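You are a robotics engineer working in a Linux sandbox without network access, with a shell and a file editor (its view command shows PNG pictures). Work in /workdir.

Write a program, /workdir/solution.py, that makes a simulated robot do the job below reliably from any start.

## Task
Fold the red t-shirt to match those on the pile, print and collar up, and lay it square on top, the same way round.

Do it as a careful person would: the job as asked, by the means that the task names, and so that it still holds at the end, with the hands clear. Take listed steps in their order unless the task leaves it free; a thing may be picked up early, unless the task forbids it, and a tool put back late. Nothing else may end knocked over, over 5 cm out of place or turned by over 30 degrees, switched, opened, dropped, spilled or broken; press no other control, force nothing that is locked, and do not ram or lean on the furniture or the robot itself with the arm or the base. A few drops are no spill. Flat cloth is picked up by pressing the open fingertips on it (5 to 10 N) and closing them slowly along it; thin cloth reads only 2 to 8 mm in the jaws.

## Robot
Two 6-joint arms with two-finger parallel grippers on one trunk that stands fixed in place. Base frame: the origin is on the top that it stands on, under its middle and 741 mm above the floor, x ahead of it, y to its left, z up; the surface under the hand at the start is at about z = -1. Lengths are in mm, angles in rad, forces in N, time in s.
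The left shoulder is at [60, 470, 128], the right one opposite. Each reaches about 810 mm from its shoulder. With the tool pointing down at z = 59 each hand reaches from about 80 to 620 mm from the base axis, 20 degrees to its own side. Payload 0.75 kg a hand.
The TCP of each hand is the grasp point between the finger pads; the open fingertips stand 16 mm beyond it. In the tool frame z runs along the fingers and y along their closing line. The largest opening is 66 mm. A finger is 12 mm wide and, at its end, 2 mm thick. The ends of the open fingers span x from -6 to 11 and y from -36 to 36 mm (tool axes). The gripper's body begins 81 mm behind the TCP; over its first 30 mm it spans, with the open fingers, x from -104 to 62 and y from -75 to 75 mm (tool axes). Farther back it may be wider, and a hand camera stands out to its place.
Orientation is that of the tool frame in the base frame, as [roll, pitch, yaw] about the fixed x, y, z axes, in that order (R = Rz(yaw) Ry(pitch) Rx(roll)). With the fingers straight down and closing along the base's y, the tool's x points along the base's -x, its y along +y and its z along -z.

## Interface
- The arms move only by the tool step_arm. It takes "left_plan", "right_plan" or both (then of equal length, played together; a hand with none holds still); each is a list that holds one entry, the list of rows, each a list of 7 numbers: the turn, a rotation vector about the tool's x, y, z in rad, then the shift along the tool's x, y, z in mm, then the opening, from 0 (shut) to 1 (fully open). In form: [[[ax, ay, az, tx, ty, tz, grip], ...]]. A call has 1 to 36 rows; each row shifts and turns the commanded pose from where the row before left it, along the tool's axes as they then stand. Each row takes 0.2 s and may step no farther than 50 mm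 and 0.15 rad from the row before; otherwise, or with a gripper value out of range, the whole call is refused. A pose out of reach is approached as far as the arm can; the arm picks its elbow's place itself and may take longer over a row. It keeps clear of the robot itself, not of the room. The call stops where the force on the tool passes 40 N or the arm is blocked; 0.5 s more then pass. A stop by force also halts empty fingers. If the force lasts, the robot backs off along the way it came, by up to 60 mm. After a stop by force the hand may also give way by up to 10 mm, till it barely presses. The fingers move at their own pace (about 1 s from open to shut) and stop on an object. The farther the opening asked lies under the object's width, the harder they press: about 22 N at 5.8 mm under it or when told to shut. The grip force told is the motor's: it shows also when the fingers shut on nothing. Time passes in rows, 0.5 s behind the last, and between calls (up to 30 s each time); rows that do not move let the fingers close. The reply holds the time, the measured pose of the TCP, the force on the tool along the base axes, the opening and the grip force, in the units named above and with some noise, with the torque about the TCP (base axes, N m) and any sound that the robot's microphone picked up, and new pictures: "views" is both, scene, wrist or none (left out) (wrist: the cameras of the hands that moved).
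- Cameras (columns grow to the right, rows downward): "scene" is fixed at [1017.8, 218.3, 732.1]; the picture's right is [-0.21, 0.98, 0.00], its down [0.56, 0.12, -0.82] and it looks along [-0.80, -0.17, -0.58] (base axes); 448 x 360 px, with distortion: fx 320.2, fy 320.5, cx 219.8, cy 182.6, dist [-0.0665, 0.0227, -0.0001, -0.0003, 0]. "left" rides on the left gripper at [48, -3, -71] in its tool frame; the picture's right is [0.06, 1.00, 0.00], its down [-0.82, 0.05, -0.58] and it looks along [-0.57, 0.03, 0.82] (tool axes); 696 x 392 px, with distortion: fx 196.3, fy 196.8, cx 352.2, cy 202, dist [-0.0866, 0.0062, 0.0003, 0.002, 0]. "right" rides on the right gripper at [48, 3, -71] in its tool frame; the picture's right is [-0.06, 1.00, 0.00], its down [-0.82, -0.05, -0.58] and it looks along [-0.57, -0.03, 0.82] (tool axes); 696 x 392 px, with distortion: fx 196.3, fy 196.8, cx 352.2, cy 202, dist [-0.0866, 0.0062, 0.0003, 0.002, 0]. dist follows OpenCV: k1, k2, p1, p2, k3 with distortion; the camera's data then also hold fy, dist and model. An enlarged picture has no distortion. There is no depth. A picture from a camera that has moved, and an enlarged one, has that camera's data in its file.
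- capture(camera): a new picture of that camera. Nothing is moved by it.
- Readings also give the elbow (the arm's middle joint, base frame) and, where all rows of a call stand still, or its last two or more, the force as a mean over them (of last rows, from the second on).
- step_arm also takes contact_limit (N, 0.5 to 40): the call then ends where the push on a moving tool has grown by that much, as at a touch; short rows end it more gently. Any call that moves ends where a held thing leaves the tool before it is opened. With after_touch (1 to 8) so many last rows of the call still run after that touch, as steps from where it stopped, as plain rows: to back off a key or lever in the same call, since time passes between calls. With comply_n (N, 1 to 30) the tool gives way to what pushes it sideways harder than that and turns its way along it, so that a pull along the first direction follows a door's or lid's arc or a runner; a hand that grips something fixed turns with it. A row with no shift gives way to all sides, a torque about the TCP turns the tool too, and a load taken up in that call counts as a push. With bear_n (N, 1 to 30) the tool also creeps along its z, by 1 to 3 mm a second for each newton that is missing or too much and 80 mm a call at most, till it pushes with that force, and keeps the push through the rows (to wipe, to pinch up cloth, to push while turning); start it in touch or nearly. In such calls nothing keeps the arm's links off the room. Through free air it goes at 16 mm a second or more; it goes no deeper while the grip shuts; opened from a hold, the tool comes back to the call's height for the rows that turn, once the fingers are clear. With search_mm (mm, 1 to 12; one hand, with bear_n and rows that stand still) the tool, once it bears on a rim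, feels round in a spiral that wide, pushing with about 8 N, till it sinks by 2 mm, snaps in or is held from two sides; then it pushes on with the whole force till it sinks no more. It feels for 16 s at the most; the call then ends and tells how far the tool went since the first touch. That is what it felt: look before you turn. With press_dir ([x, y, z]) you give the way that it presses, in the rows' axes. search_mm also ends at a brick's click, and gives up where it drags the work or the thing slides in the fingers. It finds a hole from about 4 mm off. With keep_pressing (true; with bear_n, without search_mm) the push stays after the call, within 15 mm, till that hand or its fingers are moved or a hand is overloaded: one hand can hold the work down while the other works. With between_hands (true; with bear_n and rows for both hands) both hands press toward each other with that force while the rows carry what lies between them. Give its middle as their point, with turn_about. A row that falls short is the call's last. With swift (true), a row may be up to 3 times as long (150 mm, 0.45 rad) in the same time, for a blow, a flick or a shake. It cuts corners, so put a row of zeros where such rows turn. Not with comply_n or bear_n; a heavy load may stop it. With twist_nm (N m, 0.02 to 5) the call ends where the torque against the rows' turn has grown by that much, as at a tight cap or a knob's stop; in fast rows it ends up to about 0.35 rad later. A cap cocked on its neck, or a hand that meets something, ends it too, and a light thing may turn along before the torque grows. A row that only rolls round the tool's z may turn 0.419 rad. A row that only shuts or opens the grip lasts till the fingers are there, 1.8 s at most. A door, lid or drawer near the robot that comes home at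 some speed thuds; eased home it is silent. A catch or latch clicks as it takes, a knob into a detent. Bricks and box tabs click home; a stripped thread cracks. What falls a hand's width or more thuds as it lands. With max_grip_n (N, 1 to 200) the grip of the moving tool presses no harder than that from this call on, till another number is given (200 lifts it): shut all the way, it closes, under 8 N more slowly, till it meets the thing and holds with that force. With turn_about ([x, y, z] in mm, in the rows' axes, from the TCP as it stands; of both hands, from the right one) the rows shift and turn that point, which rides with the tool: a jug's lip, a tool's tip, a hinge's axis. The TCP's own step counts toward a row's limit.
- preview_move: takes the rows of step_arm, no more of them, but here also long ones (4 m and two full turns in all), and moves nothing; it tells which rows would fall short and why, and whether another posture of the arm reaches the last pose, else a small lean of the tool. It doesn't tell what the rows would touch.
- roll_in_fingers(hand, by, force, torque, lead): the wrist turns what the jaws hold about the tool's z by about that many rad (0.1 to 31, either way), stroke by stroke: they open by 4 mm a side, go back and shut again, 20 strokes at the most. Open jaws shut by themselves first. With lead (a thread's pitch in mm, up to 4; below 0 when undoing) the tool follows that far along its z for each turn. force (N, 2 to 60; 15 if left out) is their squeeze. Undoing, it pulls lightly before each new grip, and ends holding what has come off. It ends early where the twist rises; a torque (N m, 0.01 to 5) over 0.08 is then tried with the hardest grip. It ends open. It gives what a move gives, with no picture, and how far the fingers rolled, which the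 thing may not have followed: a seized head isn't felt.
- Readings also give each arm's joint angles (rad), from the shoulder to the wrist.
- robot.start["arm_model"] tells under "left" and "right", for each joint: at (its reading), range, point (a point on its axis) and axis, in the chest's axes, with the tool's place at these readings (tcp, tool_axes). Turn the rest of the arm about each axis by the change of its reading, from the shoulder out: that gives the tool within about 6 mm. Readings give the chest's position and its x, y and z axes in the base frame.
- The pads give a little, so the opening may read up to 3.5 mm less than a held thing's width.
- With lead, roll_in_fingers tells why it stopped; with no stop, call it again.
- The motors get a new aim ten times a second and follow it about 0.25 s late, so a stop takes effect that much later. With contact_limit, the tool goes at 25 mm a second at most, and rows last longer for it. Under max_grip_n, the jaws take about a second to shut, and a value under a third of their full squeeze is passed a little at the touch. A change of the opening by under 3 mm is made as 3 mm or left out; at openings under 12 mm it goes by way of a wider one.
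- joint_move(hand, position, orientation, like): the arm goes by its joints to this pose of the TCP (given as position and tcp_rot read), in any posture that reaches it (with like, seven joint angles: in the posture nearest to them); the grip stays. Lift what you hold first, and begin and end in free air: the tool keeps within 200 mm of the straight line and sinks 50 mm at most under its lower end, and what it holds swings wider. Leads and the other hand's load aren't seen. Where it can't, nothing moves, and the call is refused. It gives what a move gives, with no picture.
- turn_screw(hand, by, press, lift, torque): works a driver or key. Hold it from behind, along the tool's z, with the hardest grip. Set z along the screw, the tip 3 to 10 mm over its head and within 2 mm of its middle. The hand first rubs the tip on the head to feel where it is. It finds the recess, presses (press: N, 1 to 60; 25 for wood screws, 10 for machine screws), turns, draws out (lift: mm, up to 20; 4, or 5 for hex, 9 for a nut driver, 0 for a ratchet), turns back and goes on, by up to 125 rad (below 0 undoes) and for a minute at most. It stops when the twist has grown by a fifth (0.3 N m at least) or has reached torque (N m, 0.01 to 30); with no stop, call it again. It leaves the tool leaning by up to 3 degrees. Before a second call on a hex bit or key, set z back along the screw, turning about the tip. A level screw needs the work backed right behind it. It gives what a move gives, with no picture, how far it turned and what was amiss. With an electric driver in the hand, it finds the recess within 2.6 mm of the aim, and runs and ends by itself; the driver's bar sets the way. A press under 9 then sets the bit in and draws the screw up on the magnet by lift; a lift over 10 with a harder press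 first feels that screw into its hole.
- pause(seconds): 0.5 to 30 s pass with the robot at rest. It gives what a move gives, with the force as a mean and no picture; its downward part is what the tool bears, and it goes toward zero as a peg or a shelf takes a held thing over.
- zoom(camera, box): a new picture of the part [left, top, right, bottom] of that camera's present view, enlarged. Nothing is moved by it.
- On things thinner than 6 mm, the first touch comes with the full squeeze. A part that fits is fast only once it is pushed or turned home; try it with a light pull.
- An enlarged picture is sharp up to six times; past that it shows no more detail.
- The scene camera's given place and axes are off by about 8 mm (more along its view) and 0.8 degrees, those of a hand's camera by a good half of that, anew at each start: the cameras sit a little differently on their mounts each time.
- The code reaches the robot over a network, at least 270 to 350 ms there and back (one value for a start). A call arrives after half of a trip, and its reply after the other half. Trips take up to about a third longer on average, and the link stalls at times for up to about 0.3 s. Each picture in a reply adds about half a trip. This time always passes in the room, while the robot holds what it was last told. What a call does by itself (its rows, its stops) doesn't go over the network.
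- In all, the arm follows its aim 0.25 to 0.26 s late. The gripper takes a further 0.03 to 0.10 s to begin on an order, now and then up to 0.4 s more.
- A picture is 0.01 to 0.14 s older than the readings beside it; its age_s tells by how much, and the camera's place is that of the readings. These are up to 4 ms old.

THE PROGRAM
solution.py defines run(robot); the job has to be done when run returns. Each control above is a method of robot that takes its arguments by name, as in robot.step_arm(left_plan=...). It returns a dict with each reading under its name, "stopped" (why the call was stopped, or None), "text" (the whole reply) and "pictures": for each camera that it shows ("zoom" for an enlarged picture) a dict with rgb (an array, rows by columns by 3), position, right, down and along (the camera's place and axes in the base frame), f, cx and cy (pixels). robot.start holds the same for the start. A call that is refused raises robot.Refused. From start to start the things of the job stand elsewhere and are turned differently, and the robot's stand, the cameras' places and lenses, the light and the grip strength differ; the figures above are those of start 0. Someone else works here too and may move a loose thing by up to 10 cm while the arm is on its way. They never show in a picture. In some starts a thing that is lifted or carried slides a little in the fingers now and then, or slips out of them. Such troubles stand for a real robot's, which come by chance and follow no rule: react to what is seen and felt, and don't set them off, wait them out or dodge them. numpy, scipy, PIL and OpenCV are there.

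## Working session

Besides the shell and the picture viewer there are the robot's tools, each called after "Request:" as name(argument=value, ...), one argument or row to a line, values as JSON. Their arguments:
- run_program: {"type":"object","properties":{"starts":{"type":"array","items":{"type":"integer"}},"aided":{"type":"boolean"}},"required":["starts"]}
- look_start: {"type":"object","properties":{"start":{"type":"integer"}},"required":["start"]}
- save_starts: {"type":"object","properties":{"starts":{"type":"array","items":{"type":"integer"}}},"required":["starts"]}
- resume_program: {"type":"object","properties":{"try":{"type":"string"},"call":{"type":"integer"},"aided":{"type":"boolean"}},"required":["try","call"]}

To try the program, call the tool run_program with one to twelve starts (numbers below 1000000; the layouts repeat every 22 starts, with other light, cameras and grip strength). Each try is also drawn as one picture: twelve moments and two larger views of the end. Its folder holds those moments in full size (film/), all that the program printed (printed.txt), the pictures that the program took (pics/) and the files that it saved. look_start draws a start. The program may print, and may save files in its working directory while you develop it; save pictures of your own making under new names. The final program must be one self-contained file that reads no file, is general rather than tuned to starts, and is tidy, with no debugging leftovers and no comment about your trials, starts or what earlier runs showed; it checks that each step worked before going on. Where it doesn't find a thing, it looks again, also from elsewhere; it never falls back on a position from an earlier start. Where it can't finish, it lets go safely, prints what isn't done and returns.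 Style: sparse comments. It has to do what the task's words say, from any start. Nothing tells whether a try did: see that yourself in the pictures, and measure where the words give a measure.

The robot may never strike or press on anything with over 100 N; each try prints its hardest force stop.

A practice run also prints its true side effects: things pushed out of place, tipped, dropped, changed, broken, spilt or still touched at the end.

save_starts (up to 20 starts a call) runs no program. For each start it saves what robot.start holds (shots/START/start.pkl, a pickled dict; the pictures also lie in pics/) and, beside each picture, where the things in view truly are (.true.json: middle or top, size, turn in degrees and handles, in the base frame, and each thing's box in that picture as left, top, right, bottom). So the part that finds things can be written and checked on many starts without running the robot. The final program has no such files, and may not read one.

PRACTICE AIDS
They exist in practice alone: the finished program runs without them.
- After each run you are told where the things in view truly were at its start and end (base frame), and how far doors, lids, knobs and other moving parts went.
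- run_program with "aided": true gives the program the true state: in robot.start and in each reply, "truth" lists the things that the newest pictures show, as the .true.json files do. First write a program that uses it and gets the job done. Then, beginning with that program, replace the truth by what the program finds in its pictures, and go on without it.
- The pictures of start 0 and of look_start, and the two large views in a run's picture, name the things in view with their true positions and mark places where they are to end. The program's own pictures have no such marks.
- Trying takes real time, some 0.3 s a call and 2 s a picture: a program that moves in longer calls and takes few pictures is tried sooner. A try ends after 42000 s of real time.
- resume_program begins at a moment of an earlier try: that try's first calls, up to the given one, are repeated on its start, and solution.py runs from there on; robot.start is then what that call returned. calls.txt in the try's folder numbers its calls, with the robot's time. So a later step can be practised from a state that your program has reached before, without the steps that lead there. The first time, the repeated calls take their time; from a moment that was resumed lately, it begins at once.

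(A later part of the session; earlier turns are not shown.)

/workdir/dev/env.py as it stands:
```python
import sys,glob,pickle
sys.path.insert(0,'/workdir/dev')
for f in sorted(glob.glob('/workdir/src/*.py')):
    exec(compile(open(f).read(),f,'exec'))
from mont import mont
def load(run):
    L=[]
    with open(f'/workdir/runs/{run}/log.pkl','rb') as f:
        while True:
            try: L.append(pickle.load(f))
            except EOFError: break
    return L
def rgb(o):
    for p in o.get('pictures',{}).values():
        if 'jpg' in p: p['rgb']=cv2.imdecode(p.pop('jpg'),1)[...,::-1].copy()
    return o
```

```bash
cd /workdir && cat src/c_work.py
```

```text
# ---------------------------------------------------------------- looking and handling

# Poses of the left hand as x, y, z, yaw and lean; the right hand mirrors them.
SURVEY = [(250, 440, 270, 0, 0), (250, 300, 280, -0.7, 0), (350, 200, 400, 0, 0.6), (330, 150, 190, 0, 0),
          (330, 150, 190, 1.6, 0), (330, 400, 190, 1.6, 0), (250, 300, 280, 1.05, 0), (490, 320, 190, 0, 0)]
OVERVIEW = [(420, 280, 280, 0, 0), (210, 280, 290, 0, 0), (300, 200, 410, 2.1, 0.6)]
BODY_WIDTH, BODY_LENGTH = 335.0, 465.0
HOVER, BITE, EMPTY = 125.0, 29.0, 0.6


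def robot_room(points):
    """How far points lie from the trunk and from the arms' base plates."""
    plates = [Box(SHOULDER[h][:2], 0, 216, 210).distance(points) for h in HANDS]
    return np.min([np.linalg.norm(points, axis=-1) - 60, *plates], axis=0)


class TipGrip:
    """The fingers close across a tip. They lean away from the heap, narrow side to it, and so take nothing else."""

    tilt, leeway, follow, thickness, nudge = 0.0, 0.8, 0.0, (EMPTY, 6.2), 7.0

    def __init__(self, tip, turn):
        self.point, self.outward, self.turn = tip[0] - 14 * tip[1], tip[1], turn
        self.ways = [heading(angle_of(self.outward) + np.pi / 2)]

    def stance(self, way, skew):
        """Where the middle of the jaws comes down, and their opening."""
        return self.point, 0.72

    def dislike(self, yaw, lean):
        return 2 * abs(lean - 0.42) if heading(yaw) @ self.outward < 0 else 1.2 + 2 * abs(lean + 0.5)


class EdgeGrip:
    """One finger comes down on the point, a bite inside an edge, and the other, a little lower, beside the edge.

    They close along one of the ways, give or take leeway; afterwards the hand turns by turn.
    """

    tilt, turn, follow, thickness, nudge = 0.06, 0.0, 0.0, (EMPTY, 12.0), 7.0

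    def __init__(self, point, *ways, bite=BITE, leeway=0.55):
        self.point, self.ways, self.outward, self.bite, self.leeway = point, ways, ways[0], bite, leeway

    def stance(self, way, skew):
        span = (self.bite + 12) / np.cos(skew)
        return self.point + span / 2 * heading(angle_of(way) + skew), span / JAWS

    @staticmethod
    def dislike(yaw, lean):
        return 2 * abs(lean)


class LayerGrip(EdgeGrip):
    """The hand follows as it closes, so the inner finger stays put while the outer one scoops up every layer."""

    tilt, follow, thickness, nudge = 0.2, 17.0, (4.6, 14.0), 10.0


class Bench:
    """The arms, and what they know of the table, the pile and the shirt."""

    def __init__(self, robot):
        self.arms = Arms(robot)
        self.errors, self.level, self.floor = np.zeros(30), -4.0, None
        self.table, self.walled, self.fixed = None, False, STAND_BALLS
        self.views = self.cloth = self.ink = self.mask = self.pile = self.home = self.moved = None
        self.stacked, self.beneath = False, None
        self.yaws, self.misses, self.trim = {}, {}, dict.fromkeys(HANDS, 0.0)
        self.empty_pinches = []

    def pictures(self):
        return [View(c, self.arms.reply).correct(self.errors) for c in self.arms.reply["pictures"]]

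    def tour(self, poses, hands=HANDS):
        views = []
        for x, y, z, yaw, lean in poses:
            points = {h: [x, y * SIDE[h], z] for h in hands}
            self.arms.travel({h: reaching(h, p, yaw * SIDE[h], 1, lean * heading(bearing(h, p))) for h, p in points.items()},
                             views="both" if (x, y, z, yaw, lean) == poses[-1] else "wrist")
            views += self.pictures()
            if (x, y, z, yaw, lean) == OVERVIEW[1]:
                self.arms.resync()
        return views

    def survey(self, ahead):
        """Calibrates arms and cameras, and finds the table, the pile and the shirt."""
        self.errors, self.pile = np.zeros(30), None
        views = self.tour([(x + ahead, y + ahead, *rest) for x, y, *rest in SURVEY] + OVERVIEW)
        self.errors, self.level = calibrate(views)
        self.arms.set_offsets({"left": self.errors[:6], "right": self.errors[12:18]})
        self.table = find_table(views, self.level)
        if self.table.distance(np.array([BODY_WIDTH + 40, 0])) > 0:
            raise Setback("the table ahead is too short to spread a shirt on")
        self.walled = is_walled(views, self.table, self.level)
        if self.walled:
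            self.fixed = np.r_[STAND_BALLS, [[*self.table.place([0, self.table.length / 2 + 10 + 1e5]), 0, 1e5]]]
            dbg("walled")  #D
        dbg_keep("calibration", (self.errors, self.level, vars(self.table)))  #D
        latest = depth_in(cloth_map(views[-7:], self.level + 6)[0]) > 10
        dbg("stale views", [i for i, v in enumerate(views) if is_missing(v, latest, self.level)])  #D
        self.interpret([v for v in views[:-7] if not is_missing(v, latest, self.level)] + views[-7:])
        if not self.mask.any():
            raise Setback("no shirt in view")
        self.home = Box(self.pile.centre, self.pile.angle)
        self.feel_table()

    def feel_table(self):
        """Sets the fingertips gently on a bare spot, to learn at what height each hand reads the table."""
        spots = {}
        for h in HANDS:
            ring = SHOULDER[h][:2] + np.concatenate([r * heading(np.linspace(-1.5, 1.5, 41)).T for r in (290, 350, 410)])
            handy = 190 - abs(ring[:, 1] * SIDE[h] - 330) / 1.5
            room = np.min([self.room(ring), -sample(depth_in(self.mask), ring), handy], axis=0)
            spots[h] = np.array([*ring[room.argmax()], self.level, 0, 0, 0, 0.6])
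        self.arms.travel(self.over(spots, HOVER))
        self.arms.run([{h: shifted(s, (0, 0, 14)) for h, s in spots.items()} | {"step": 25},
                       {h: shifted(s, (0, 0, -12)) for h, s in spots.items()} | {"step": 1.5}], contact_limit=25)
        felt = {h: np.clip(self.arms.measured(h)[2], self.level - 9, self.level + 3) for h in HANDS}
        dbg("felt", {h: round(z - self.level, 1) for h, z in felt.items()})  #D
        self.floor = np.mean(list(felt.values()))
        self.arms.move(self.over(spots, HOVER))

    def look(self, closely_at=None, track_pile=True):
        views = self.tour(OVERVIEW)
        if closely_at is not None:
            x, y = closely_at
            poses = [(max(x + dx, 260), max(abs(y) + dy, 60), 200, 0, 0) for dx, dy in ((-40, -90), (90, 0), (-40, 90))]
            views += self.tour(poses, HANDS[:1] if y > 0 else HANDS[1:])
        self.interpret(views, track_pile)

    def interpret(self, views, track_pile=True):
        self.views = views
        self.cloth, self.ink = cloth_map(views, self.level + 6)
        if track_pile:
            self.find_pile()
        rest = blobs(morph(self.cloth & (self.pile.distance(GRID) > 12), cv2.MORPH_OPEN, 8), 12000)
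        self.mask = rest[0] if rest and not self.stacked else np.zeros_like(self.cloth)
        dbg("look", _n[0], "area", area(self.mask), "pile", self.pile.centre.round(), np.degrees(self.pile.angle).round(), round(self.pile.width), round(self.pile.length), round(self.pile.height - self.level), self.pile.own(self.pile.print).round())  #D
        dbg_map("look", views, self.level + 6, [self.mask], [self.pile, self.table], [t[0] for t in tips(self.mask)] if self.mask.any() else [])  #D

    def find_pile(self):
        known = (self.pile.height, self.pile.angle) if self.pile else ()
        parts = blobs(morph(self.cloth, cv2.MORPH_OPEN, 30), 30000)
        tops = [folded_top(self.views, part, self.level, *known) for part in parts if area(part) < 90000]
        tops = [t for t in tops if t and t.height > self.level + 25
                and area(t.mask ^ (t.distance(GRID) < 0)) < 0.2 * area(t.mask)
                and (self.pile is None or np.linalg.norm(t.centre - self.pile.centre) < 170)]
        for pile in tops[:1]:
            if self.stacked and self.beneath:
                pile = self.pile.carried_to(Box(pile.place(self.beneath.centre), pile.angle + self.beneath.angle))
            if self.moved == "pile":
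                self.home = Box(self.home.centre + pile.centre - self.pile.centre,
                                self.home.angle + pile.angle - self.pile.angle)
            self.set_pile(pile)
        if self.pile is None:
            raise Setback("no pile in view")

    def set_pile(self, pile):
        self.pile = pile
        steps = np.linspace(-0.45, 0.45, 6)
        spots = pile.place(np.array(list(itertools.product(steps * pile.width, steps * pile.length))))
        self.arms.obstacles = np.r_[self.fixed, [[*p, pile.height - 36, 28] for p in spots]]

    def table_room(self, points):
        """How far points lie from the table's edge and the robot."""
        return np.minimum(-self.table.distance(points), robot_room(points))

    def room(self, points):
        return np.minimum(self.table_room(points), self.pile.distance(points) - 20)

    def cramped(self, hand, points):
        """By how much points lie too near the trunk or a wall, or too far behind the trunk, for a hand."""
        behind = np.where(points[..., 1] * SIDE[hand] > 60, 90, 120) - points[..., 0]
        wall = self.walled * (self.table.own(points)[..., 1] - self.table.length / 2 + 70)
        return np.max([160 - np.linalg.norm(points, axis=-1), behind, wall], axis=0).clip(0)

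    def pinches(self, hand, grip):
        """States that set both fingertips down at a grip, as (cost, state, the arm's balls)."""
        ahead = bearing(hand, grip.point)
        ground = self.floor + (self.pile.distance(grip.point) < 0) * (self.pile.height - self.level + 4)
        for (rank, way), turn, lean in itertools.product(enumerate(grip.ways), np.radians(np.arange(0, 360, 15)),
                                                         np.linspace(-0.8, 0.8, 17)):
            skew = wrap(2 * turn) / 2
            if abs(skew) > grip.leeway:
                continue
            yaw = ahead + wrap(angle_of(way) + np.pi / 2 + turn - ahead)
            middle, opening = grip.stance(way, skew)
            state = np.array([*middle, ground, yaw, *lean * heading(yaw) - grip.tilt * heading(angle_of(way) + skew), opening])
            if inverse(hand, shifted(state, (0, 0, 22)), 1) is None:
                continue
            balls = arm_balls(hand, state, self.arms.obstacles)
            if balls is not None:
                outward = SIDE[hand] * (yaw + grip.turn)
                twist = max(abs(outward + 0.9) - 2.6, 0) + 0.05 * abs(outward - 1.2)
                yield 0.8 * rank + 0.6 * abs(skew) / grip.leeway + grip.dislike(yaw, lean) + twist, state, balls

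    def apart(self, wished, least=0.0):
        """States at the wished points that are in reach, with the wrists leaning apart as far as they need to."""
        middle = np.mean([s[:2] for s in wished.values()], axis=0)
        for kept, spread in [*itertools.product((1, 0.5, 0), least + np.arange(0, 0.7, 0.07)), (1, 0)]:
            states = {h: reaching(h, s[:3], s[3], s[6], kept * s[4:6] + spread * unit(middle - s[:2]))
                      for h, s in wished.items()}
            if self.arms.fits(states, 22):
                break
        return states

    def holding(self, points, yaws, lean=(0, 0), spread=0.0, **pace):
        """A stop for shut hands, with heights above the table."""
        return self.apart({h: np.array([*p[:2], min(p[2] + self.floor, 235 + 1.3 * reach(h, p)), yaws[h], *lean, 0])
                           for h, p in points.items()}, spread) | pace

    def is_futile(self, point):
        return sum(np.linalg.norm(point - spot) < 45 for spot in self.empty_pinches[-6:]) > 1

    def plan(self, grips, *legs, dearest=5.0):
        """The cheapest pinch from which the hands can follow the stops that the legs give for their yaws, or None."""
        if any(self.is_futile(grip.point) for grip in grips.values()):
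            return None
        options = [(sum(o[0] for o in choice), {h: o[1] for h, o in zip(grips, choice)})
                   for choice in itertools.product(*(list(self.pinches(h, g)) for h, g in grips.items()))
                   if len(choice) < 2 or gap(choice[0][2], choice[1][2]) > 18]
        idle, tried = {h: self.aside(h) for h in HANDS if h not in grips}, []
        why = []  #D
        for cost, states in sorted(options, key=lambda o: o[0]):
            yaws = {h: s[3] + grips[h].turn for h, s in states.items()}
            if cost > dearest or len(tried) > 40 or tried.count(yaws) > 1:
                continue
            tried.append(yaws)
            try:
                stops = [self.over(states, 25)] + [stop for leg in legs for stop in leg(yaws)]
                if self.arms.is_free([self.over(states, HOVER)], idle | states) and self.arms.is_free(stops, idle | states):
                    dbg("plan", round(cost, 2), len(why), why[:1], {h: s.round(2).tolist() for h, s in states.items()})  #D
                    return states
                why.append(dbg_why(self.arms, stops, idle | states))  #D
            except Setback as e:  #D
                why.append(str(e))  #D
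            except Setback:
                pass
        dbg("no plan", (len(options), [(h, g.point.round().tolist(), len(list(self.pinches(h, g)))) for h, g in grips.items()]), *[f"\n   {np.round(list(y.values()), 1)} {w}" for y, w in zip(tried, why)][::12])  #D
        return None

    @staticmethod
    def aside(hand):
        return reaching(hand, [260, 480 * SIDE[hand], 290], 0, 1)

    def over(self, states, height, opening=None):
        return self.apart({h: shifted(s, (0, 0, height), opening) for h, s in states.items()})

    def check_unmoved(self, views):
        """Neither the shirt nor the pile may be missing where they were last seen, unless that was just looked into."""
        before, self.moved = self.moved, None
        for name, mask, height in (("pile", self.pile.mask, self.pile.height - 6), ("shirt", self.mask, self.level + 6)):
            if name != before and any(is_missing(v, mask, height) for v in views):
                self.moved = name
                raise Setback(f"the {name} has been moved")

    def close_on(self, states, grips):
        """Presses the open fingertips down, shuts them and lifts them a little. Returns why that ended early, or None."""
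        arms = self.arms
        above = {h: shifted(s, (0, 0, np.sin(grips[h].tilt) * s[6] * JAWS / 2 + 14)) for h, s in states.items()}
        arms.move(self.over(states, 45), above | {"step": 16})
        down = {}
        for h, s in above.items():
            # The arm is softer the farther it reaches, so there the aim lies deeper.
            depth = (np.interp(reach(h, s), [180, 270, 400, 500, 600, 800], [-1.5, 1.7, 3.8, 5.9, 8.5, 15])
                     - 4 * min(abs(s[4:6] @ heading(s[3])), 0.35) - np.clip(arms.lag(h)[2], -4, 1))
            down[h] = shifted(s, (*0.7 * arms.lag(h)[:2].clip(-8, 8), -14 - depth))
        why = arms.run([{h: shifted(s, (0, 0, self.trim[h])) for h, s in down.items()} | {"rows": 5}])
        self.misses |= {h: (arms.measured(h) - s)[:2] for h, s in states.items()}
        pushes = {h: 45 if why and f"{h} hand" in why else arms.reply[h + "_force"][2] for h in states}
        eased = {h: shifted(down[h], (0, 0, 0.15 * (push - 16))) for h, push in pushes.items() if push > 23}
        down |= eased
        scooping = any(grips[h].follow for h in states)
        for again in (why or eased, True, True):
            shut = {h: shifted(s, (*-grips[h].follow * grips[h].outward, self.trim[h] - 3 * scooping), 0)
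                    for h, s in down.items()}
            rest = [{"rows": 4 if scooping else 6}] if scooping or again else []
            why = arms.run([shut | {"rows": 6 if scooping else 1}, *rest, self.over(shut, 30)])
            if why is None or "force" not in why:
                break
            for h in down:
                self.trim[h] += 1.5 * (f"{h} hand" in why)
        for h in down:
            if arms.width(h) < EMPTY:
                self.trim[h] = max(self.trim[h] - 1, -2)
        return why

    def pinch(self, states, grips):
        """Takes hold of the cloth. A hand that gets too much or too little tries once more, farther out or in."""
        arms = self.arms
        arms.travel({h: self.aside(h) for h in HANDS} | self.over(states, HOVER), views="wrist")
        dbg_map("hover", self.pictures(), self.level + 6, [self.mask], [s[:2] + np.outer([-1, 1], 33 * s[6] * heading(s[3] + np.pi / 2)) for s in states.values()])  #D
        self.check_unmoved(self.pictures())
        self.yaws = {h: s[3] + grips[h].turn for h, s in states.items()}
        why = self.close_on(states, grips)
        excess = {h: np.sign(arms.width(h) - np.clip(arms.width(h), *grips[h].thickness)) for h in states}
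        shifts = {h: grips[h].nudge * excess[h] * grips[h].outward for h in states if excess[h]}
        if shifts:
            dbg("REGRIP", excess)  #D
            arms.move({h: shifted(arms.state[h], (0, 0, -10)) for h in shifts},
                      {h: shifted(states[h], (0, 0, 14)) for h in shifts} | {"rows": 4})
            why = self.close_on({h: shifted(states[h], (*shift, 0)) for h, shift in shifts.items()}, grips)
            self.misses |= {h: self.misses[h] + shift for h, shift in shifts.items()}
        self.empty_pinches += [grips[h].point for h in states if arms.width(h) < EMPTY]
        self.check_held(why)
        self.empty_pinches = []

    def check_held(self, why):
        for h in self.yaws:
            if not EMPTY < self.arms.width(h) < 15:
                raise Setback(f"the {h} hand does not hold the cloth")
        if why:
            raise Setback(f"a move ended early: {why}")

    def carry(self, *stops, **options):
        self.check_held(self.arms.run([*stops, {"rows": 3}], **options))

    def let_go(self, brush=None, narrow=()):
        """Opens the fingers, brushes the edge between them flat, and draws them out along their length."""
        states, stops = {h: self.arms.state[h] for h in self.yaws}, []
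        brush = brush or dict.fromkeys(states, (0, 0))
        for shift, pace in ((lambda h, s: (0, 0, 15 * abs(tool_axes(s)[2, 1])), {}), (lambda h, s: 0, {"rows": 2}),
                            (lambda h, s: (*brush[h], 8 if h in narrow else 12), {"step": 16}),
                            (lambda h, s: -40 * tool_axes(s)[:, 2], {"step": 20}), (lambda h, s: (0, 0, HOVER - 40), {})):
            states = self.apart({h: drawn_in(h, shifted(s, shift(h, s), 0.22 if h in narrow and len(stops) < 3 else 0.45))
                                 for h, s in states.items()})
            stops.append(states | pace)
        self.arms.run(stops)
        self.yaws = {}

    def put_down(self):
        """After a setback: lowers what is still held onto the free middle of the table, and lets go."""
        states = {h: self.arms.state[h] for h in self.yaws}
        held = [s for h, s in states.items() if self.arms.width(h) > EMPTY and s[2] > self.floor + 80]
        with contextlib.suppress(Setback):
            if held:
                shift = [300, -80 * np.sign(self.pile.centre[1])] - np.mean(held, axis=0)[:2]
                middle = np.mean(list(states.values()), axis=0)[:2]
                goals = {h: drawn_in(h, shifted(s, (*shift + 0.15 * (middle - s[:2]), 0)), 700) for h, s in states.items()}
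                descent = [{h: (max(s[0], 220), s[1], max(share * (s[2] - self.floor), 30)) for h, s in goals.items()}
                           for share in (0.8, 0)]
                self.arms.run([self.holding(points, {h: s[3] for h, s in states.items()}, step=30) for points in descent])
            if states:
                self.let_go()
        shut = {h: shifted(self.arms.state[h], opening=0.6) for h in HANDS if self.arms.width(h) < 20}
        if shut:
            self.arms.run([shut])
        self.yaws = {}
```

```bash
cd /workdir && ls runs/045_start2265 && ls runs/045_start2265/pics | sed -n '1,400p' | grep png | tail -50 | tr '\n' ' ' && sed -n 92,130p runs/045_start2265/calls.txt | cut -c1-260; cat dev/replay.py | head -60
```

```text
calls.txt
film
film.png
looks.pkl
m014_look.jpg
m035_look.jpg
m049_look.jpg
m062_look.jpg
m073_look.jpg
m086_look.jpg
m092_look.jpg
m110_end.jpg
m110_look.jpg
m123_end.jpg
m123_look.jpg
m132_look.jpg
pics
printed.txt
solution.py
verbose.txt
090_right.png 091_left.png 091_right.png 092_left.png 092_right.png 092_scene.png 093_left.png 094_left.png 095_left.png 095_scene.png 097_left.png 097_right.png 108_left.png 108_right.png 109_left.png 109_right.png 110_left.png 110_right.png 110_scene.png 111_left.png 112_left.png 113_left.png 113_scene.png 114_left.png 114_right.png 120_left.png 120_right.png 122_left.png 122_right.png 123_left.png 123_right.png 123_scene.png 124_left.png 125_left.png 126_left.png 126_scene.png 127_left.png 127_right.png 127_scene.png 130_left.png 130_right.png 131_left.png 131_right.png 132_left.png 132_right.png 132_scene.png 133_left.png 134_left.png 135_left.png 135_scene.png 92 354.1 s step_arm
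93 356.0 s step_arm
94 359.1 s step_arm
95 361.3 s step_arm
96 364.0 s step_arm
97 366.2 s step_arm
98 368.7 s step_arm
99 373.3 s step_arm
100 378.0 s step_arm
101 380.1 s step_arm
102 381.9 s step_arm
103 388.0 s step_arm
104 389.1 s preview_move
105 394.7 s step_arm
106 397.8 s step_arm
107 400.2 s step_arm
108 404.8 s step_arm
109 409.5 s step_arm
110 411.7 s step_arm
111 413.6 s step_arm
112 418.7 s step_arm
"""python3 dev/replay.py runs/NNN_* : top views of a try of the final build, from its saved pictures"""
exec(open('/workdir/dev/env.py').read())
import json
dbg=lambda *a:None
o=load('031_start1996')[0][3]; MOUNT={}
for h in HANDS:
    p=o['pictures'][h]; R=Rotation.from_euler('xyz',o[h+'_tcp_rot']).as_matrix()
    MOUNT[h]=R.T@(np.array(p['position'])-o[h+'_position']),R.T@np.stack([p[k] for k in('right','down','along')],1)
def replies(d):
    out={}
    for f in sorted(glob.glob(d+'/pics/*.png')):
        n,c=os.path.basename(f)[:-4].split('_'); p=json.load(open(f[:-3]+'json')); p['file']=f; r=out.setdefault(int(n),{'pictures':{}}); r['pictures'][c]=p
        if c in HANDS:
            R=Rotation.from_matrix(np.stack([p[k] for k in('right','down','along')],1)@MOUNT[c][1].T); t=p['position']-R.apply(MOUNT[c][0])
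            q=inverse(c,state_of(c,t+16*R.as_matrix()[:,2],R.as_matrix(),1),-3); q=np.ones(6) if q is None else q; m=-SIDE[c]
            r|={c+'_position':t,c+'_tcp_rot':R.as_euler('xyz'),c+'_gripper_width':66,c+'_joint angles':np.insert(q*[m,1,1,m,1,m],2,0)}
    return out
def views(r):
    for p in r['pictures'].values(): p['rgb']=cv2.imread(p['file'])[...,::-1].copy()
    return [View(c,r) for c in r['pictures']]
class Still(Job):
    def __init__(s):
        class R: start=o
        super().__init__(R)
if __name__=='__main__':
  for d in sys.argv[1:]:
    RS=replies(d); ns=sorted(RS); j=Still(); V=[v for n in ns[1:12] for v in views(RS[n])]
    j.errors,j.level=calibrate(V); j.table=find_table(V,j.level); j.interpret(V); log=[]; keep=[]
    for i,n in enumerate(ns):
        P=RS[n]['pictures']
        if len(P)==3 and abs(P['left']['position'][2]-508)<40 and abs(P['right']['position'][2]-508)<40 and abs(P['left']['position'][1]-196)<50:
            close=ns[i+1:i+4] if [len(RS[k]['pictures']) for k in ns[i+1:i+4]]==[1,1,2] else []
            V=[v.correct(j.errors) for k in ns[i-2:i+1]+close for v in views(RS[k])]; cloth=cloth_map(V,j.level+6)[0]
            pushed=len(RS[ns[i-3]]['pictures'])==3 and i>14
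            done=close and not pushed
            if done and j.stacked: j.pile.height=low_h
            low_h=j.pile.height if done else locals().get('low_h')
            if pushed and close:
                c=[GRID[b].mean(0) for b in blobs(morph(cloth,cv2.MORPH_OPEN,30),30000)]; c=max(c,key=lambda c:c[1]*j.pile.centre[1]); j.pile=j.pile.carried_to(Box(c,j.pile.angle))
            if not close: j.stacked=False
            j.interpret(V,not done); pile=j.pile
            if done:
                top=folded_top(V,j.cloth&(pile.distance(GRID)<80),j.level,angle=pile.angle); j.stacked=True
                low,high=np.percentile(pile.own(GRID[top.mask]),[.3,99.7],axis=0); beyond=np.array([-low,high])-[pile.width/2,pile.length/2]
                cv2.imwrite(f'{d}/m{n:03d}_end.jpg',dbg_map('',V,pile.height+20,[],[pile]))
                T=f'TOP {pile.own(top.centre).round()} {top.width:.0f} {top.length:.0f} {np.degrees(wrap(top.angle-pile.angle)):.0f} {top.height-j.level:.0f} {(pile.own(top.print)-pile.own(pile.print)).round()} {beyond.T.ravel().round()}'
                pile.height,j.beneath=top.height,Box(top.own(pile.centre),pile.angle-top.angle)
            cv2.imwrite(f'{d}/m{n:03d}_look.jpg',dbg_map('',V,j.level+6,[j.mask],[j.pile,j.table]))
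            log+=[f'look {n} area {area(j.mask)} pile {pile.centre.round()} {np.degrees(pile.angle):.0f} {pile.width:.0f} {pile.length:.0f}']+([T] if done else [])
            keep.append(dict(n=n,mask=j.mask,ink=j.ink.astype(np.float16),pile=dict(vars(j.pile)),table=vars(j.table),level=j.level,errors=j.errors))
    open(d+'/verbose.txt','w').write('\n'.join(log)+'\n'); pickle.dump(keep,open(d+'/looks.pkl','wb'))
```

```bash
cd /workdir && cat src/b_see.py
```

```text
# ---------------------------------------------------------------- pictures

CELL = 2.5
CORNER = np.array([-150.0, -780.0])
GRID = CORNER + CELL * np.stack(np.indices((360, 625)), axis=-1)
RIM = np.array([p for p in itertools.product(np.linspace(-0.5, 0.5, 5), repeat=2) if 0.5 in np.abs(p)])
FINGER = np.array([[x * (10.5 + 0.25 * back), y * (4 + 0.5 * back), -back]
                   for x, y, back in itertools.product((1, -1), (0, 1), (-1, 55))])


def disc(radius):
    size = 2 * int(round(radius / CELL)) + 1
    return cv2.getStructuringElement(cv2.MORPH_ELLIPSE, (size, size))


def morph(mask, operation, radius):
    return cv2.morphologyEx(mask.astype(np.uint8), operation, disc(radius)) > 0


def area(mask):
    return mask.sum() * CELL ** 2


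def sample(image, points):
    """Values of a map of the table at points."""
    cells = np.moveaxis((np.atleast_2d(points) - CORNER) / CELL, -1, 0)
    return ndimage.map_coordinates(np.asarray(image, np.float32), cells, order=1, mode="nearest")


def depth_in(mask):
    """Distance to the mask's border: above zero inside, below zero outside."""
    inner, outer = (cv2.distanceTransform(m.astype(np.uint8), cv2.DIST_L2, 5) for m in (mask, ~mask))
    return CELL * np.where(mask, inner - 0.5, 0.5 - outer).clip(-999, 999)


def blobs(mask, least_area):
    labels, count = ndimage.label(mask)
    areas = np.bincount(labels.ravel(), minlength=count + 1)[1:] * CELL ** 2
    return [labels == i + 1 for i in np.argsort(-areas) if areas[i] > least_area]


def outline(mask):
    contours = cv2.findContours(mask.astype(np.uint8), cv2.RETR_EXTERNAL, cv2.CHAIN_APPROX_NONE)[0]
    return CORNER + CELL * max(contours, key=len)[:, 0, ::-1]


class View:
    """One picture, sorted into kinds of pixels, with the camera's place."""

    def __init__(self, camera, reply):
        self.data = data = reply["pictures"][camera]
        self.camera = camera
        self.given = np.array(data["position"], float), np.stack([data[k] for k in ("right", "down", "along")], axis=1)
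        self.position, self.axes = self.given

        # How the camera's pose depends on the 30 errors: joints and camera mount of each hand, scene camera.
        self.effect = np.zeros((6, 30))
        if camera in HANDS:
            first = 12 * HANDS.index(camera)
            self.effect[:, first:first + 6] = joint_effect(camera, joint_readings(camera, reply), self.position)
            self.effect[:, first + 6:first + 12] = np.kron(np.eye(2), read_pose(camera, reply)[1])
        else:
            self.effect[:, 24:] = np.eye(6)

        rgb = np.asarray(data["rgb"], np.float32)
        red, green, blue = cv2.split(np.log(cv2.GaussianBlur(rgb, (0, 0), 0.8) + 8))
        redness = red - green - 0.6 * (green - blue)
        self.grey = np.log(rgb.mean(axis=2) + 5)
        self.yellow = green - blue
        self.cloth = self.ink = dyed = morph((redness > 0.33) & (red > np.log(42)), cv2.MORPH_OPEN, CELL)
        if dyed.any():
            pale = ~dyed & (green > np.median(green[dyed]) + 0.35) & (green - blue < np.median((green - blue)[dyed]) + 0.04)
            between, patches = morph(dyed, cv2.MORPH_CLOSE, 14 * CELL), ndimage.label(pale)[0]
            enclosed = np.bincount(patches.ravel(), between.ravel()) > 0.3 * np.bincount(patches.ravel())
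            self.ink = pale & (between | enclosed[patches])
            self.cloth = ndimage.binary_fill_holes(morph(dyed | self.ink, cv2.MORPH_CLOSE, CELL))
        warm = cv2.GaussianBlur(red - blue, (0, 0), 1.3) > 0.25
        self.wood = morph(warm & (abs(redness - 0.03) < 0.15) & (red > np.log(55)), cv2.MORPH_CLOSE, CELL) & ~self.cloth
        dark = morph((red < np.log(85)) & (red - blue < 0.22), cv2.MORPH_OPEN, CELL)
        dark |= morph((red < np.log(62)) & ~dyed, cv2.MORPH_OPEN, 3 * CELL)
        hidden = ndimage.binary_fill_holes(morph(dark, cv2.MORPH_DILATE, 3 * CELL)).astype(np.uint8)
        for side in (1, -1) if camera in HANDS else ():
            point, axes = read_pose(camera, reply)
            finger = point + (FINGER + [0, reply[camera + "_gripper_width"] / 2, 0]) * [1, side, 1] @ axes.T
            cv2.fillConvexPoly(hidden, cv2.convexHull(np.transpose(self.pixels(finger)).astype(np.int32)), 1)
        self.clear = hidden == 0
        if camera not in HANDS:
            self.clear &= morph(warm | self.cloth, cv2.MORPH_ERODE, CELL)

    def correct(self, errors):
        change = self.effect @ errors
        self.position = self.given[0] + change[:3]
        self.axes = Rotation.from_rotvec(change[3:]).as_matrix() @ self.given[1]
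        return self

    def pixels(self, points):
        local = (points - self.position) @ self.axes
        x, y = (local[..., i] / np.maximum(local[..., 2], 1e-3) for i in (0, 1))
        k1, k2, p1, p2, k3 = self.data["dist"]
        r2 = np.minimum(x * x + y * y, 9)
        scale = 1 + r2 * (k1 + r2 * (k2 + r2 * k3))
        u = self.data["cx"] + self.data["f"] * (x * scale + 2 * p1 * x * y + p2 * (r2 + 2 * x * x))
        v = self.data["cy"] + self.data["fy"] * (y * scale + 2 * p2 * x * y + p1 * (r2 + 2 * y * y))
        return [np.where(r2 < 9, w, -99).astype(np.float32) for w in (u, v)]

    def from_above(self, height, *layers):
        """Layers of the picture as maps of a level plane, and last how steeply each cell is seen."""
        points = np.dstack([GRID, np.full(GRID.shape[:2], height)])
        u, v = self.pixels(points)
        steep = (self.position[2] - height) / np.linalg.norm(points - self.position, axis=2)
        return [cv2.remap(layer.astype(np.float32), u, v, cv2.INTER_LINEAR) for layer in layers] + [steep]


# ---------------------------------------------------------------- calibration on the table's grain

def grain(view, height):
    grey, wood, steep = view.from_above(height, view.grey, morph(view.wood, cv2.MORPH_ERODE, 2 * CELL))
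    seen = morph((wood > 0.99) & (steep > 0.5), cv2.MORPH_ERODE, 8).astype(np.float32)
    fine, coarse = (cv2.GaussianBlur(grey * seen, (0, 0), s) / (cv2.GaussianBlur(seen, (0, 0), s) + 1e-6)
                    for s in (0.8, 5))
    return np.clip(fine - coarse, -0.12, 0.12) * seen, seen


def match_grain(one, other, search, half=16):
    """Yields a place in one map, the same place in the other, and a weight matrix for their difference."""
    shared = cv2.blur(one[1] * other[1], (2 * half, 2 * half))[half:-half:20, half:-half:20]
    padded = np.pad(other[0], search)
    for i, j in 20 * np.argwhere(shared > 0.8):
        size = 2 * (half + search)
        score = cv2.matchTemplate(padded[i:i + size, j:j + size], one[0][i:i + 2 * half, j:j + 2 * half],
                                  cv2.TM_CCORR_NORMED)
        a, b = np.unravel_index(score.argmax(), score.shape)
        if not 0.5 < score[a, b] < 0.999 or min(a, b) < 1 or max(a, b) >= 2 * search:
            continue
        s = score[a - 1:a + 2, b - 1:b + 2].astype(float)
        mixed = (s[0, 2] + s[2, 0] - s[0, 0] - s[2, 2]) / 4
        curve = np.array([[2 * s[1, 1] - s[0, 1] - s[2, 1], mixed], [mixed, 2 * s[1, 1] - s[1, 0] - s[1, 2]]])
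        if np.linalg.eigvalsh(curve)[0] > 2e-3:
            fine = np.linalg.solve(curve, [(s[2, 1] - s[0, 1]) / 2, (s[1, 2] - s[1, 0]) / 2]).clip(-1, 1)
            place = GRID[i + half, j + half]
            yield place, place + CELL * (fine + [a, b] - search), np.linalg.cholesky(curve / (1.05 - s[1, 1])).T


def ground_points(views, index, rays, height):
    """Where rays meet the table, and how that changes with the 30 errors and the table's height."""
    origin = np.array([v.position for v in views])[index]
    way = np.einsum("nij,nj->ni", np.array([v.axes for v in views])[index], rays)
    way *= ((height - origin[:, 2]) / way[:, 2])[:, None]
    shift = np.dstack([np.tile(np.eye(2), (len(way), 1, 1)), -way[:, :2] / way[:, 2:]])
    turn = shift @ np.stack([np.cross(e, way) for e in np.eye(3)], axis=-1)
    slope = np.dstack([shift, turn]) @ np.array([v.effect for v in views])[index]
    return (origin + way)[:, :2], np.dstack([slope, -shift[:, :, 2]])


def calibrate(views):
    """The errors of joints and cameras, and the table's height, with which all views of the grain agree."""
    spread = np.array(([0.02] * 3 + [0.035] * 3 + [3.5] * 3 + [0.006] * 3) * 2 + [8] * 3 + [0.012] * 3 + [4.0])
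    expected = np.r_[np.zeros(30), -4.0]
    x = expected.copy()
    for search, tolerances in ((22, (30, 20, 10, 10, 5, 5, 3, 3, 2)), (9, (4, 3, 2, 1, 1)), (4, (1, 1, 0.7, 0.7))):
        maps = [grain(v, x[30]) for v in views]
        found = [(a, b, (np.r_[p, x[30]] - views[a].position) @ views[a].axes,
                  (np.r_[q, x[30]] - views[b].position) @ views[b].axes, weight)
                 for a, b in itertools.combinations(range(len(views)), 2)
                 for p, q, weight in match_grain(maps[a], maps[b], search)]
        if len(found) < 100:
            break
        a, b, rays_a, rays_b, weights = (np.array(column) for column in zip(*found))
        for tolerance in tolerances:
            (p, dp), (q, dq) = ground_points(views, a, rays_a, x[30]), ground_points(views, b, rays_b, x[30])
            miss = np.einsum("nij,nj->ni", weights, p - q)
            trust = 0.15 / np.sqrt(1 + (miss ** 2).sum(axis=1) / tolerance ** 2)
            slope = (weights @ (dp - dq) * trust[:, None, None]).reshape(-1, 31)
            x -= np.linalg.solve(slope.T @ slope + np.diag(spread ** -2),
                                 slope.T @ (miss * trust[:, None]).ravel() + (x - expected) / spread ** 2)
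            for v in views:
                v.correct(x[:30])
        dbg("calibration", len(found), np.percentile(np.linalg.norm(p - q, axis=1), [25, 50, 75]).round(1), x[30].round(1))  #D
    return x[:30], x[30]


# ---------------------------------------------------------------- what lies on the table

def cloth_map(views, height):
    """Cells of a level plane that no view shows to be free of cloth, and how much print each shows."""
    red, bare, white, seen = (np.zeros(GRID.shape[:2], np.float32) for _ in range(4))
    for v in views:
        inside, ink, clear, steep = v.from_above(height, v.cloth, v.ink, v.clear)
        weight = (clear > 0.99) * np.clip((steep - 0.35) / 0.3, 0, 1)
        red += weight * (inside > 0.5)
        bare += weight * (inside <= 0.5)
        white += weight * ink
        seen += weight
    cloth = morph((red > 0.2) & (bare < 0.7) & (bare < 0.5 * red), cv2.MORPH_OPEN, CELL)
    cloth = ndimage.binary_fill_holes(morph(cloth, cv2.MORPH_CLOSE, 2 * CELL))
    return cloth, white / (seen + 1e-6)


def is_missing(view, mask, height):
    """Whether a hand's camera shows bare table well inside the rim of a mask."""
    wood, steep = view.from_above(height, view.wood & view.clear)
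    bare, depth = blobs((wood > 0.9) & (steep > 0.5), 8000), depth_in(mask)
    return view.camera in HANDS and any(area(patch & (depth > 16)) > 600 for patch in bare)


class Box:
    """A rectangle on the table. Its "up" points to the collar; own coordinates are (across, up)."""

    def __init__(self, centre, angle, width=0.0, length=0.0):
        self.centre, self.angle, self.width, self.length = np.array(centre, float), angle, width, length
        self.up, self.across = heading(angle), heading(angle - np.pi / 2)

    def place(self, own):
        return self.centre + np.asarray(own) @ [self.across, self.up]

    def own(self, points):
        return (points - self.centre) @ np.transpose([self.across, self.up])

    def rim(self):
        return self.place(RIM * [self.width, self.length])

    def carried_to(self, pose):
        box = Box(pose.centre, pose.angle, self.width, self.length)
        box.height, box.mask, box.print = self.height, box.distance(GRID) < 0, box.place(self.own(self.print))
        return box

    def distance(self, points):
        beyond = abs(self.own(points)) - [self.width / 2, self.length / 2]
        return np.linalg.norm(np.maximum(beyond, 0), axis=-1) + np.minimum(beyond.max(axis=-1), 0)


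def find_table(views, height):
    """The rectangle that holds the most of the table's colour and the least of any other."""
    votes, weights = np.zeros((2, *GRID.shape[:2]), np.float32)
    middle = Box([280, 0], 0, 700, 300).distance(GRID) < 0
    for hand in HANDS:
        maps = [v.from_above(height, v.yellow, v.wood, v.clear & ~v.cloth) for v in views if v.camera == hand]
        maps = [(yellow, wood, (clear > 0.99) * (steep > 0.45) * steep ** 2) for yellow, wood, clear, steep in maps]
        usual = np.median(np.concatenate([yellow[middle & (wood * weight > 0)] for yellow, wood, weight in maps]))
        for yellow, _, weight in maps:
            votes += weight * np.clip(0.17 - abs(yellow - usual), -0.05, 0.05)
            weights += weight
    votes = (votes / (weights + 0.1) - 0.002).ravel()
    fits = []
    for angle in np.radians(np.arange(-30, 31)):
        frame = Box([0, 0], angle)
        across, ahead = (frame.own(GRID).reshape(-1, 2) // 5).astype(int).T
        front, right, left = (np.cumsum(np.bincount(index[part], votes[part])) for index, part in (
            (ahead, (ahead > 35) & (abs(across) < 100)), (across, (ahead > 35) & (ahead < 90) & (across > 0)),
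            (-across, (ahead > 35) & (ahead < 90) & (across < 0))))
        low, high = 5 * np.array([-left.argmax(), -10]), 5 * np.array([right.argmax() + 1, front.argmax() + 1])
        fits.append(Box(frame.place((low + high) / 2), angle, *(high - low)))
    return max(fits, key=lambda box: votes[((box.distance(GRID) < 0) & (GRID[..., 0] > 175)).ravel()].sum())


def is_walled(views, table, height):
    """Whether the dark skirting of a wall, rather than the floor, shows past the table's far edge."""
    inner, outer = (table.place(np.linspace([-400, table.length / 2 + d], [400, table.length / 2 + d], 41)) for d in (-25, 18))
    darker = []
    for v in views:
        grey, wood, _ = v.from_above(height, v.grey, v.wood)
        seen = (sample(wood, inner) > 0.9) & (sample(grey, outer) > 1)
        darker += list((sample(grey, outer) < sample(grey, inner) - 0.2)[seen])
    return sum(darker) >= len(darker) / 2


def fit_box(mask, rough_angle):
    """The rectangle whose sides run along most of a mask's outline."""
    edge = outline(mask)
    best = None
    for angle in rough_angle + np.radians(np.arange(-40, 41)):
        frame = Box(edge.mean(axis=0), angle)
        own = frame.own(edge)
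        bounds = np.percentile(own, [10, 90], axis=0).ravel()
        values = own[:, [0, 1, 0, 1]]
        for _ in range(2):
            nearest = abs(values - bounds).argmin(axis=1)
            bounds = np.array([np.median(values[nearest == k, k]) if (nearest == k).any() else bounds[k] for k in range(4)])
        cost = np.log1p((abs(values - bounds).min(axis=1) / 6) ** 2).mean()
        if best is None or cost < best[0]:
            best = cost, Box(frame.place((bounds[:2] + bounds[2:]) / 2), angle, *(bounds[2:] - bounds[:2] + CELL))
    return best[1]


def print_height(views, region, table):
    """The height at which the views agree best on the print inside a region."""
    def agreement(height):
        points = np.c_[GRID[region], np.full(region.sum(), height)][None, :30000]
        ink, seen = np.array([cv2.remap(np.dstack([v.ink, v.clear]).astype(np.float32), *v.pixels(points), cv2.INTER_LINEAR)[0]
                              for v in views if v.ink.any()]).transpose(2, 0, 1)
        return np.triu(ink @ ink.T, 1).sum() / (np.triu(ink @ seen.T + seen @ ink.T, 1).sum() + 1)
    return max(table + np.arange(4, 100, 2), key=agreement) if any(v.ink.any() for v in views) else table


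def print_frame(ink, region, rough_angle):
    """The middle of the print, turned so that the rows of its letters run across."""
    points, weights = GRID[region & (ink > 0.2)], ink[region & (ink > 0.2)]

    def sharpness(angle):
        up = points @ heading(angle)
        rows = np.bincount((up - up.min() + 12).astype(int), weights, 400)
        return (ndimage.gaussian_filter1d(rows, 3, order=1) ** 2).sum()

    frame = Box(np.average(points, axis=0, weights=weights), max(rough_angle + np.radians(np.arange(-25, 26)), key=sharpness))
    low, high = np.percentile(frame.own(points)[:, 0], [3, 97])
    return Box(frame.place([(low + high) / 2, 0]), frame.angle)


def folded_top(views, blob, table, height=None, angle=None):
    """The top face of what lies folded in a blob, with its height and print, or None if it shows no print."""
    near = morph(blob, cv2.MORPH_DILATE, 15)
    height = height or print_height(views, depth_in(blob) > 0.3 * depth_in(blob).max(), table)
    ink = (cloth_map(views, height)[1] > 0.4) & near
    faces = blobs(cloth_map(views, height - 6)[0] & near, 15000)
    if area(ink) < 3000 or not faces:
        return None
    middle = GRID[ink].mean(axis=0)
    box = fit_box(faces[0], angle_of(GRID[faces[0]].mean(axis=0) - middle) if angle is None else angle)
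    box.height, box.mask, box.print = height, faces[0], middle
    return box


def tips(mask):
    """Corners that stick out of a mask, as (point, outward direction, share of a disc there that is cloth)."""
    edge = outline(mask)
    kernel = disc(45).astype(np.float32)
    share = sample(cv2.filter2D(mask.astype(np.float32), -1, kernel / kernel.sum()), edge)
    inside = GRID[mask]
    found = []
    for i in np.argsort(share):
        if share[i] < 0.42 and all(np.linalg.norm(edge[i] - t[0]) > 70 for t in found):
            near = inside[np.linalg.norm(inside - edge[i], axis=1) < 45]
            found.append((edge[i], unit(edge[i] - near.mean(axis=0)), share[i]))
    return found


class Flank:
    """One side of a spread shirt. Own coordinates run from its hem corner: (outward, toward the collar)."""

    def __init__(self, corner, angle, handed):
        self.corner, self.angle, self.handed = np.array(corner, float), angle, handed
        self.up, self.out = heading(angle), heading(angle + handed * np.pi / 2)

    def way(self, own):
        return np.asarray(own) @ [self.out, self.up]

    def place(self, own):
        return self.corner + self.way(own)

    def own(self, points):
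        return (points - self.corner) @ np.transpose([self.out, self.up])


def fit_flank(mask, rough):
    """Fits the hem and the side seam near a hem corner, and measures the shirt from there."""
    depth = depth_in(mask)
    edges = np.r_[np.linspace([0, 15], [0, 110], 16), np.linspace([-20, 0], [-190, 0], 16)]

    def moved(x):
        return Flank(rough.corner + x[:2], rough.angle + x[2] / 150, rough.handed)

    best = minimize(lambda x: np.log1p((sample(depth, moved(x).place(edges)) / 5) ** 2).mean(), np.zeros(3),
                    method="Nelder-Mead", options={"initial_simplex": 12 * np.eye(4, 3), "xatol": 0.3, "fatol": 0.01})
    flank = moved(best.x)
    out, up = flank.own(GRID[mask]).T
    flank.width = -np.median([out[abs(up - rung) < 5].min(initial=0) for rung in range(25, 100, 15)])
    flank.length = up[abs(out + 140) < 60].max(initial=0)
    misfit = np.percentile(abs(sample(depth, flank.place(edges))).reshape(2, -1), 80, axis=1).max()
    hem = abs(sample(depth, flank.place(np.linspace([-20, 0], [25 - flank.width, 0], 20)))).max()
    sleeve = area((out > 22) & (up > 120)) > 700
    flank.straight = misfit < 9 and hem < 20
    flank.whole = flank.straight and sleeve and flank.length > BODY_LENGTH - 85
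    flank.doubt = misfit + abs(flank.width - BODY_WIDTH) / 5 + 8 * (not sleeve) + 20 * (np.percentile(up, 1) < -15)
    return flank


def flanks(mask, ink):
    """Sides of a mask that may be a straight hem and seam, well away from the print, the likeliest first."""
    found = []
    for (point, outward, _), handed in itertools.product(tips(mask), (1, -1)):
        flank = fit_flank(mask, Flank(point, angle_of(outward) - handed * 0.75 * np.pi, handed))
        (out, up), printed = flank.own(GRID[mask]).T, flank.own(GRID[ink])[:, 1]
        large = 185 < flank.width < 375 and flank.length > max(220, 490 - flank.width)
        if flank.straight and large and area(printed < 150) < 600:
            widths = [area(abs(up - rung) < 10) / 20 for rung in range(30, 190, 15)]
            flank.sure = (flank.doubt < 10 and np.ptp(widths) < 25 and area(printed < 190) < 100
                          and np.ptp(out) > flank.width + 80)
            found.append(flank)
    return sorted(found, key=lambda f: f.doubt)


def flank_of(mask, box, handed):
    """One side of a shirt that fills a box. Where its hem corner is untidy, the box's side stands in for it."""
    out, up = Flank(box.centre, box.angle, handed).own(GRID[mask]).T
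    hem = np.percentile(up, 1)
    rough = Flank(box.place([-handed * np.percentile(out[up < hem + 130], 99), hem]), box.angle, handed)
    rough.straight = rough.whole = False
    flank = fit_flank(mask, rough)
    return flank if flank.straight and abs(flank.angle - box.angle) < 0.25 else rough


def edge_near(mask, point):
    edge = ndimage.gaussian_filter1d(outline(mask), 4, axis=0, mode="wrap")
    return edge[np.linalg.norm(edge - point, axis=1).argmin()]
```

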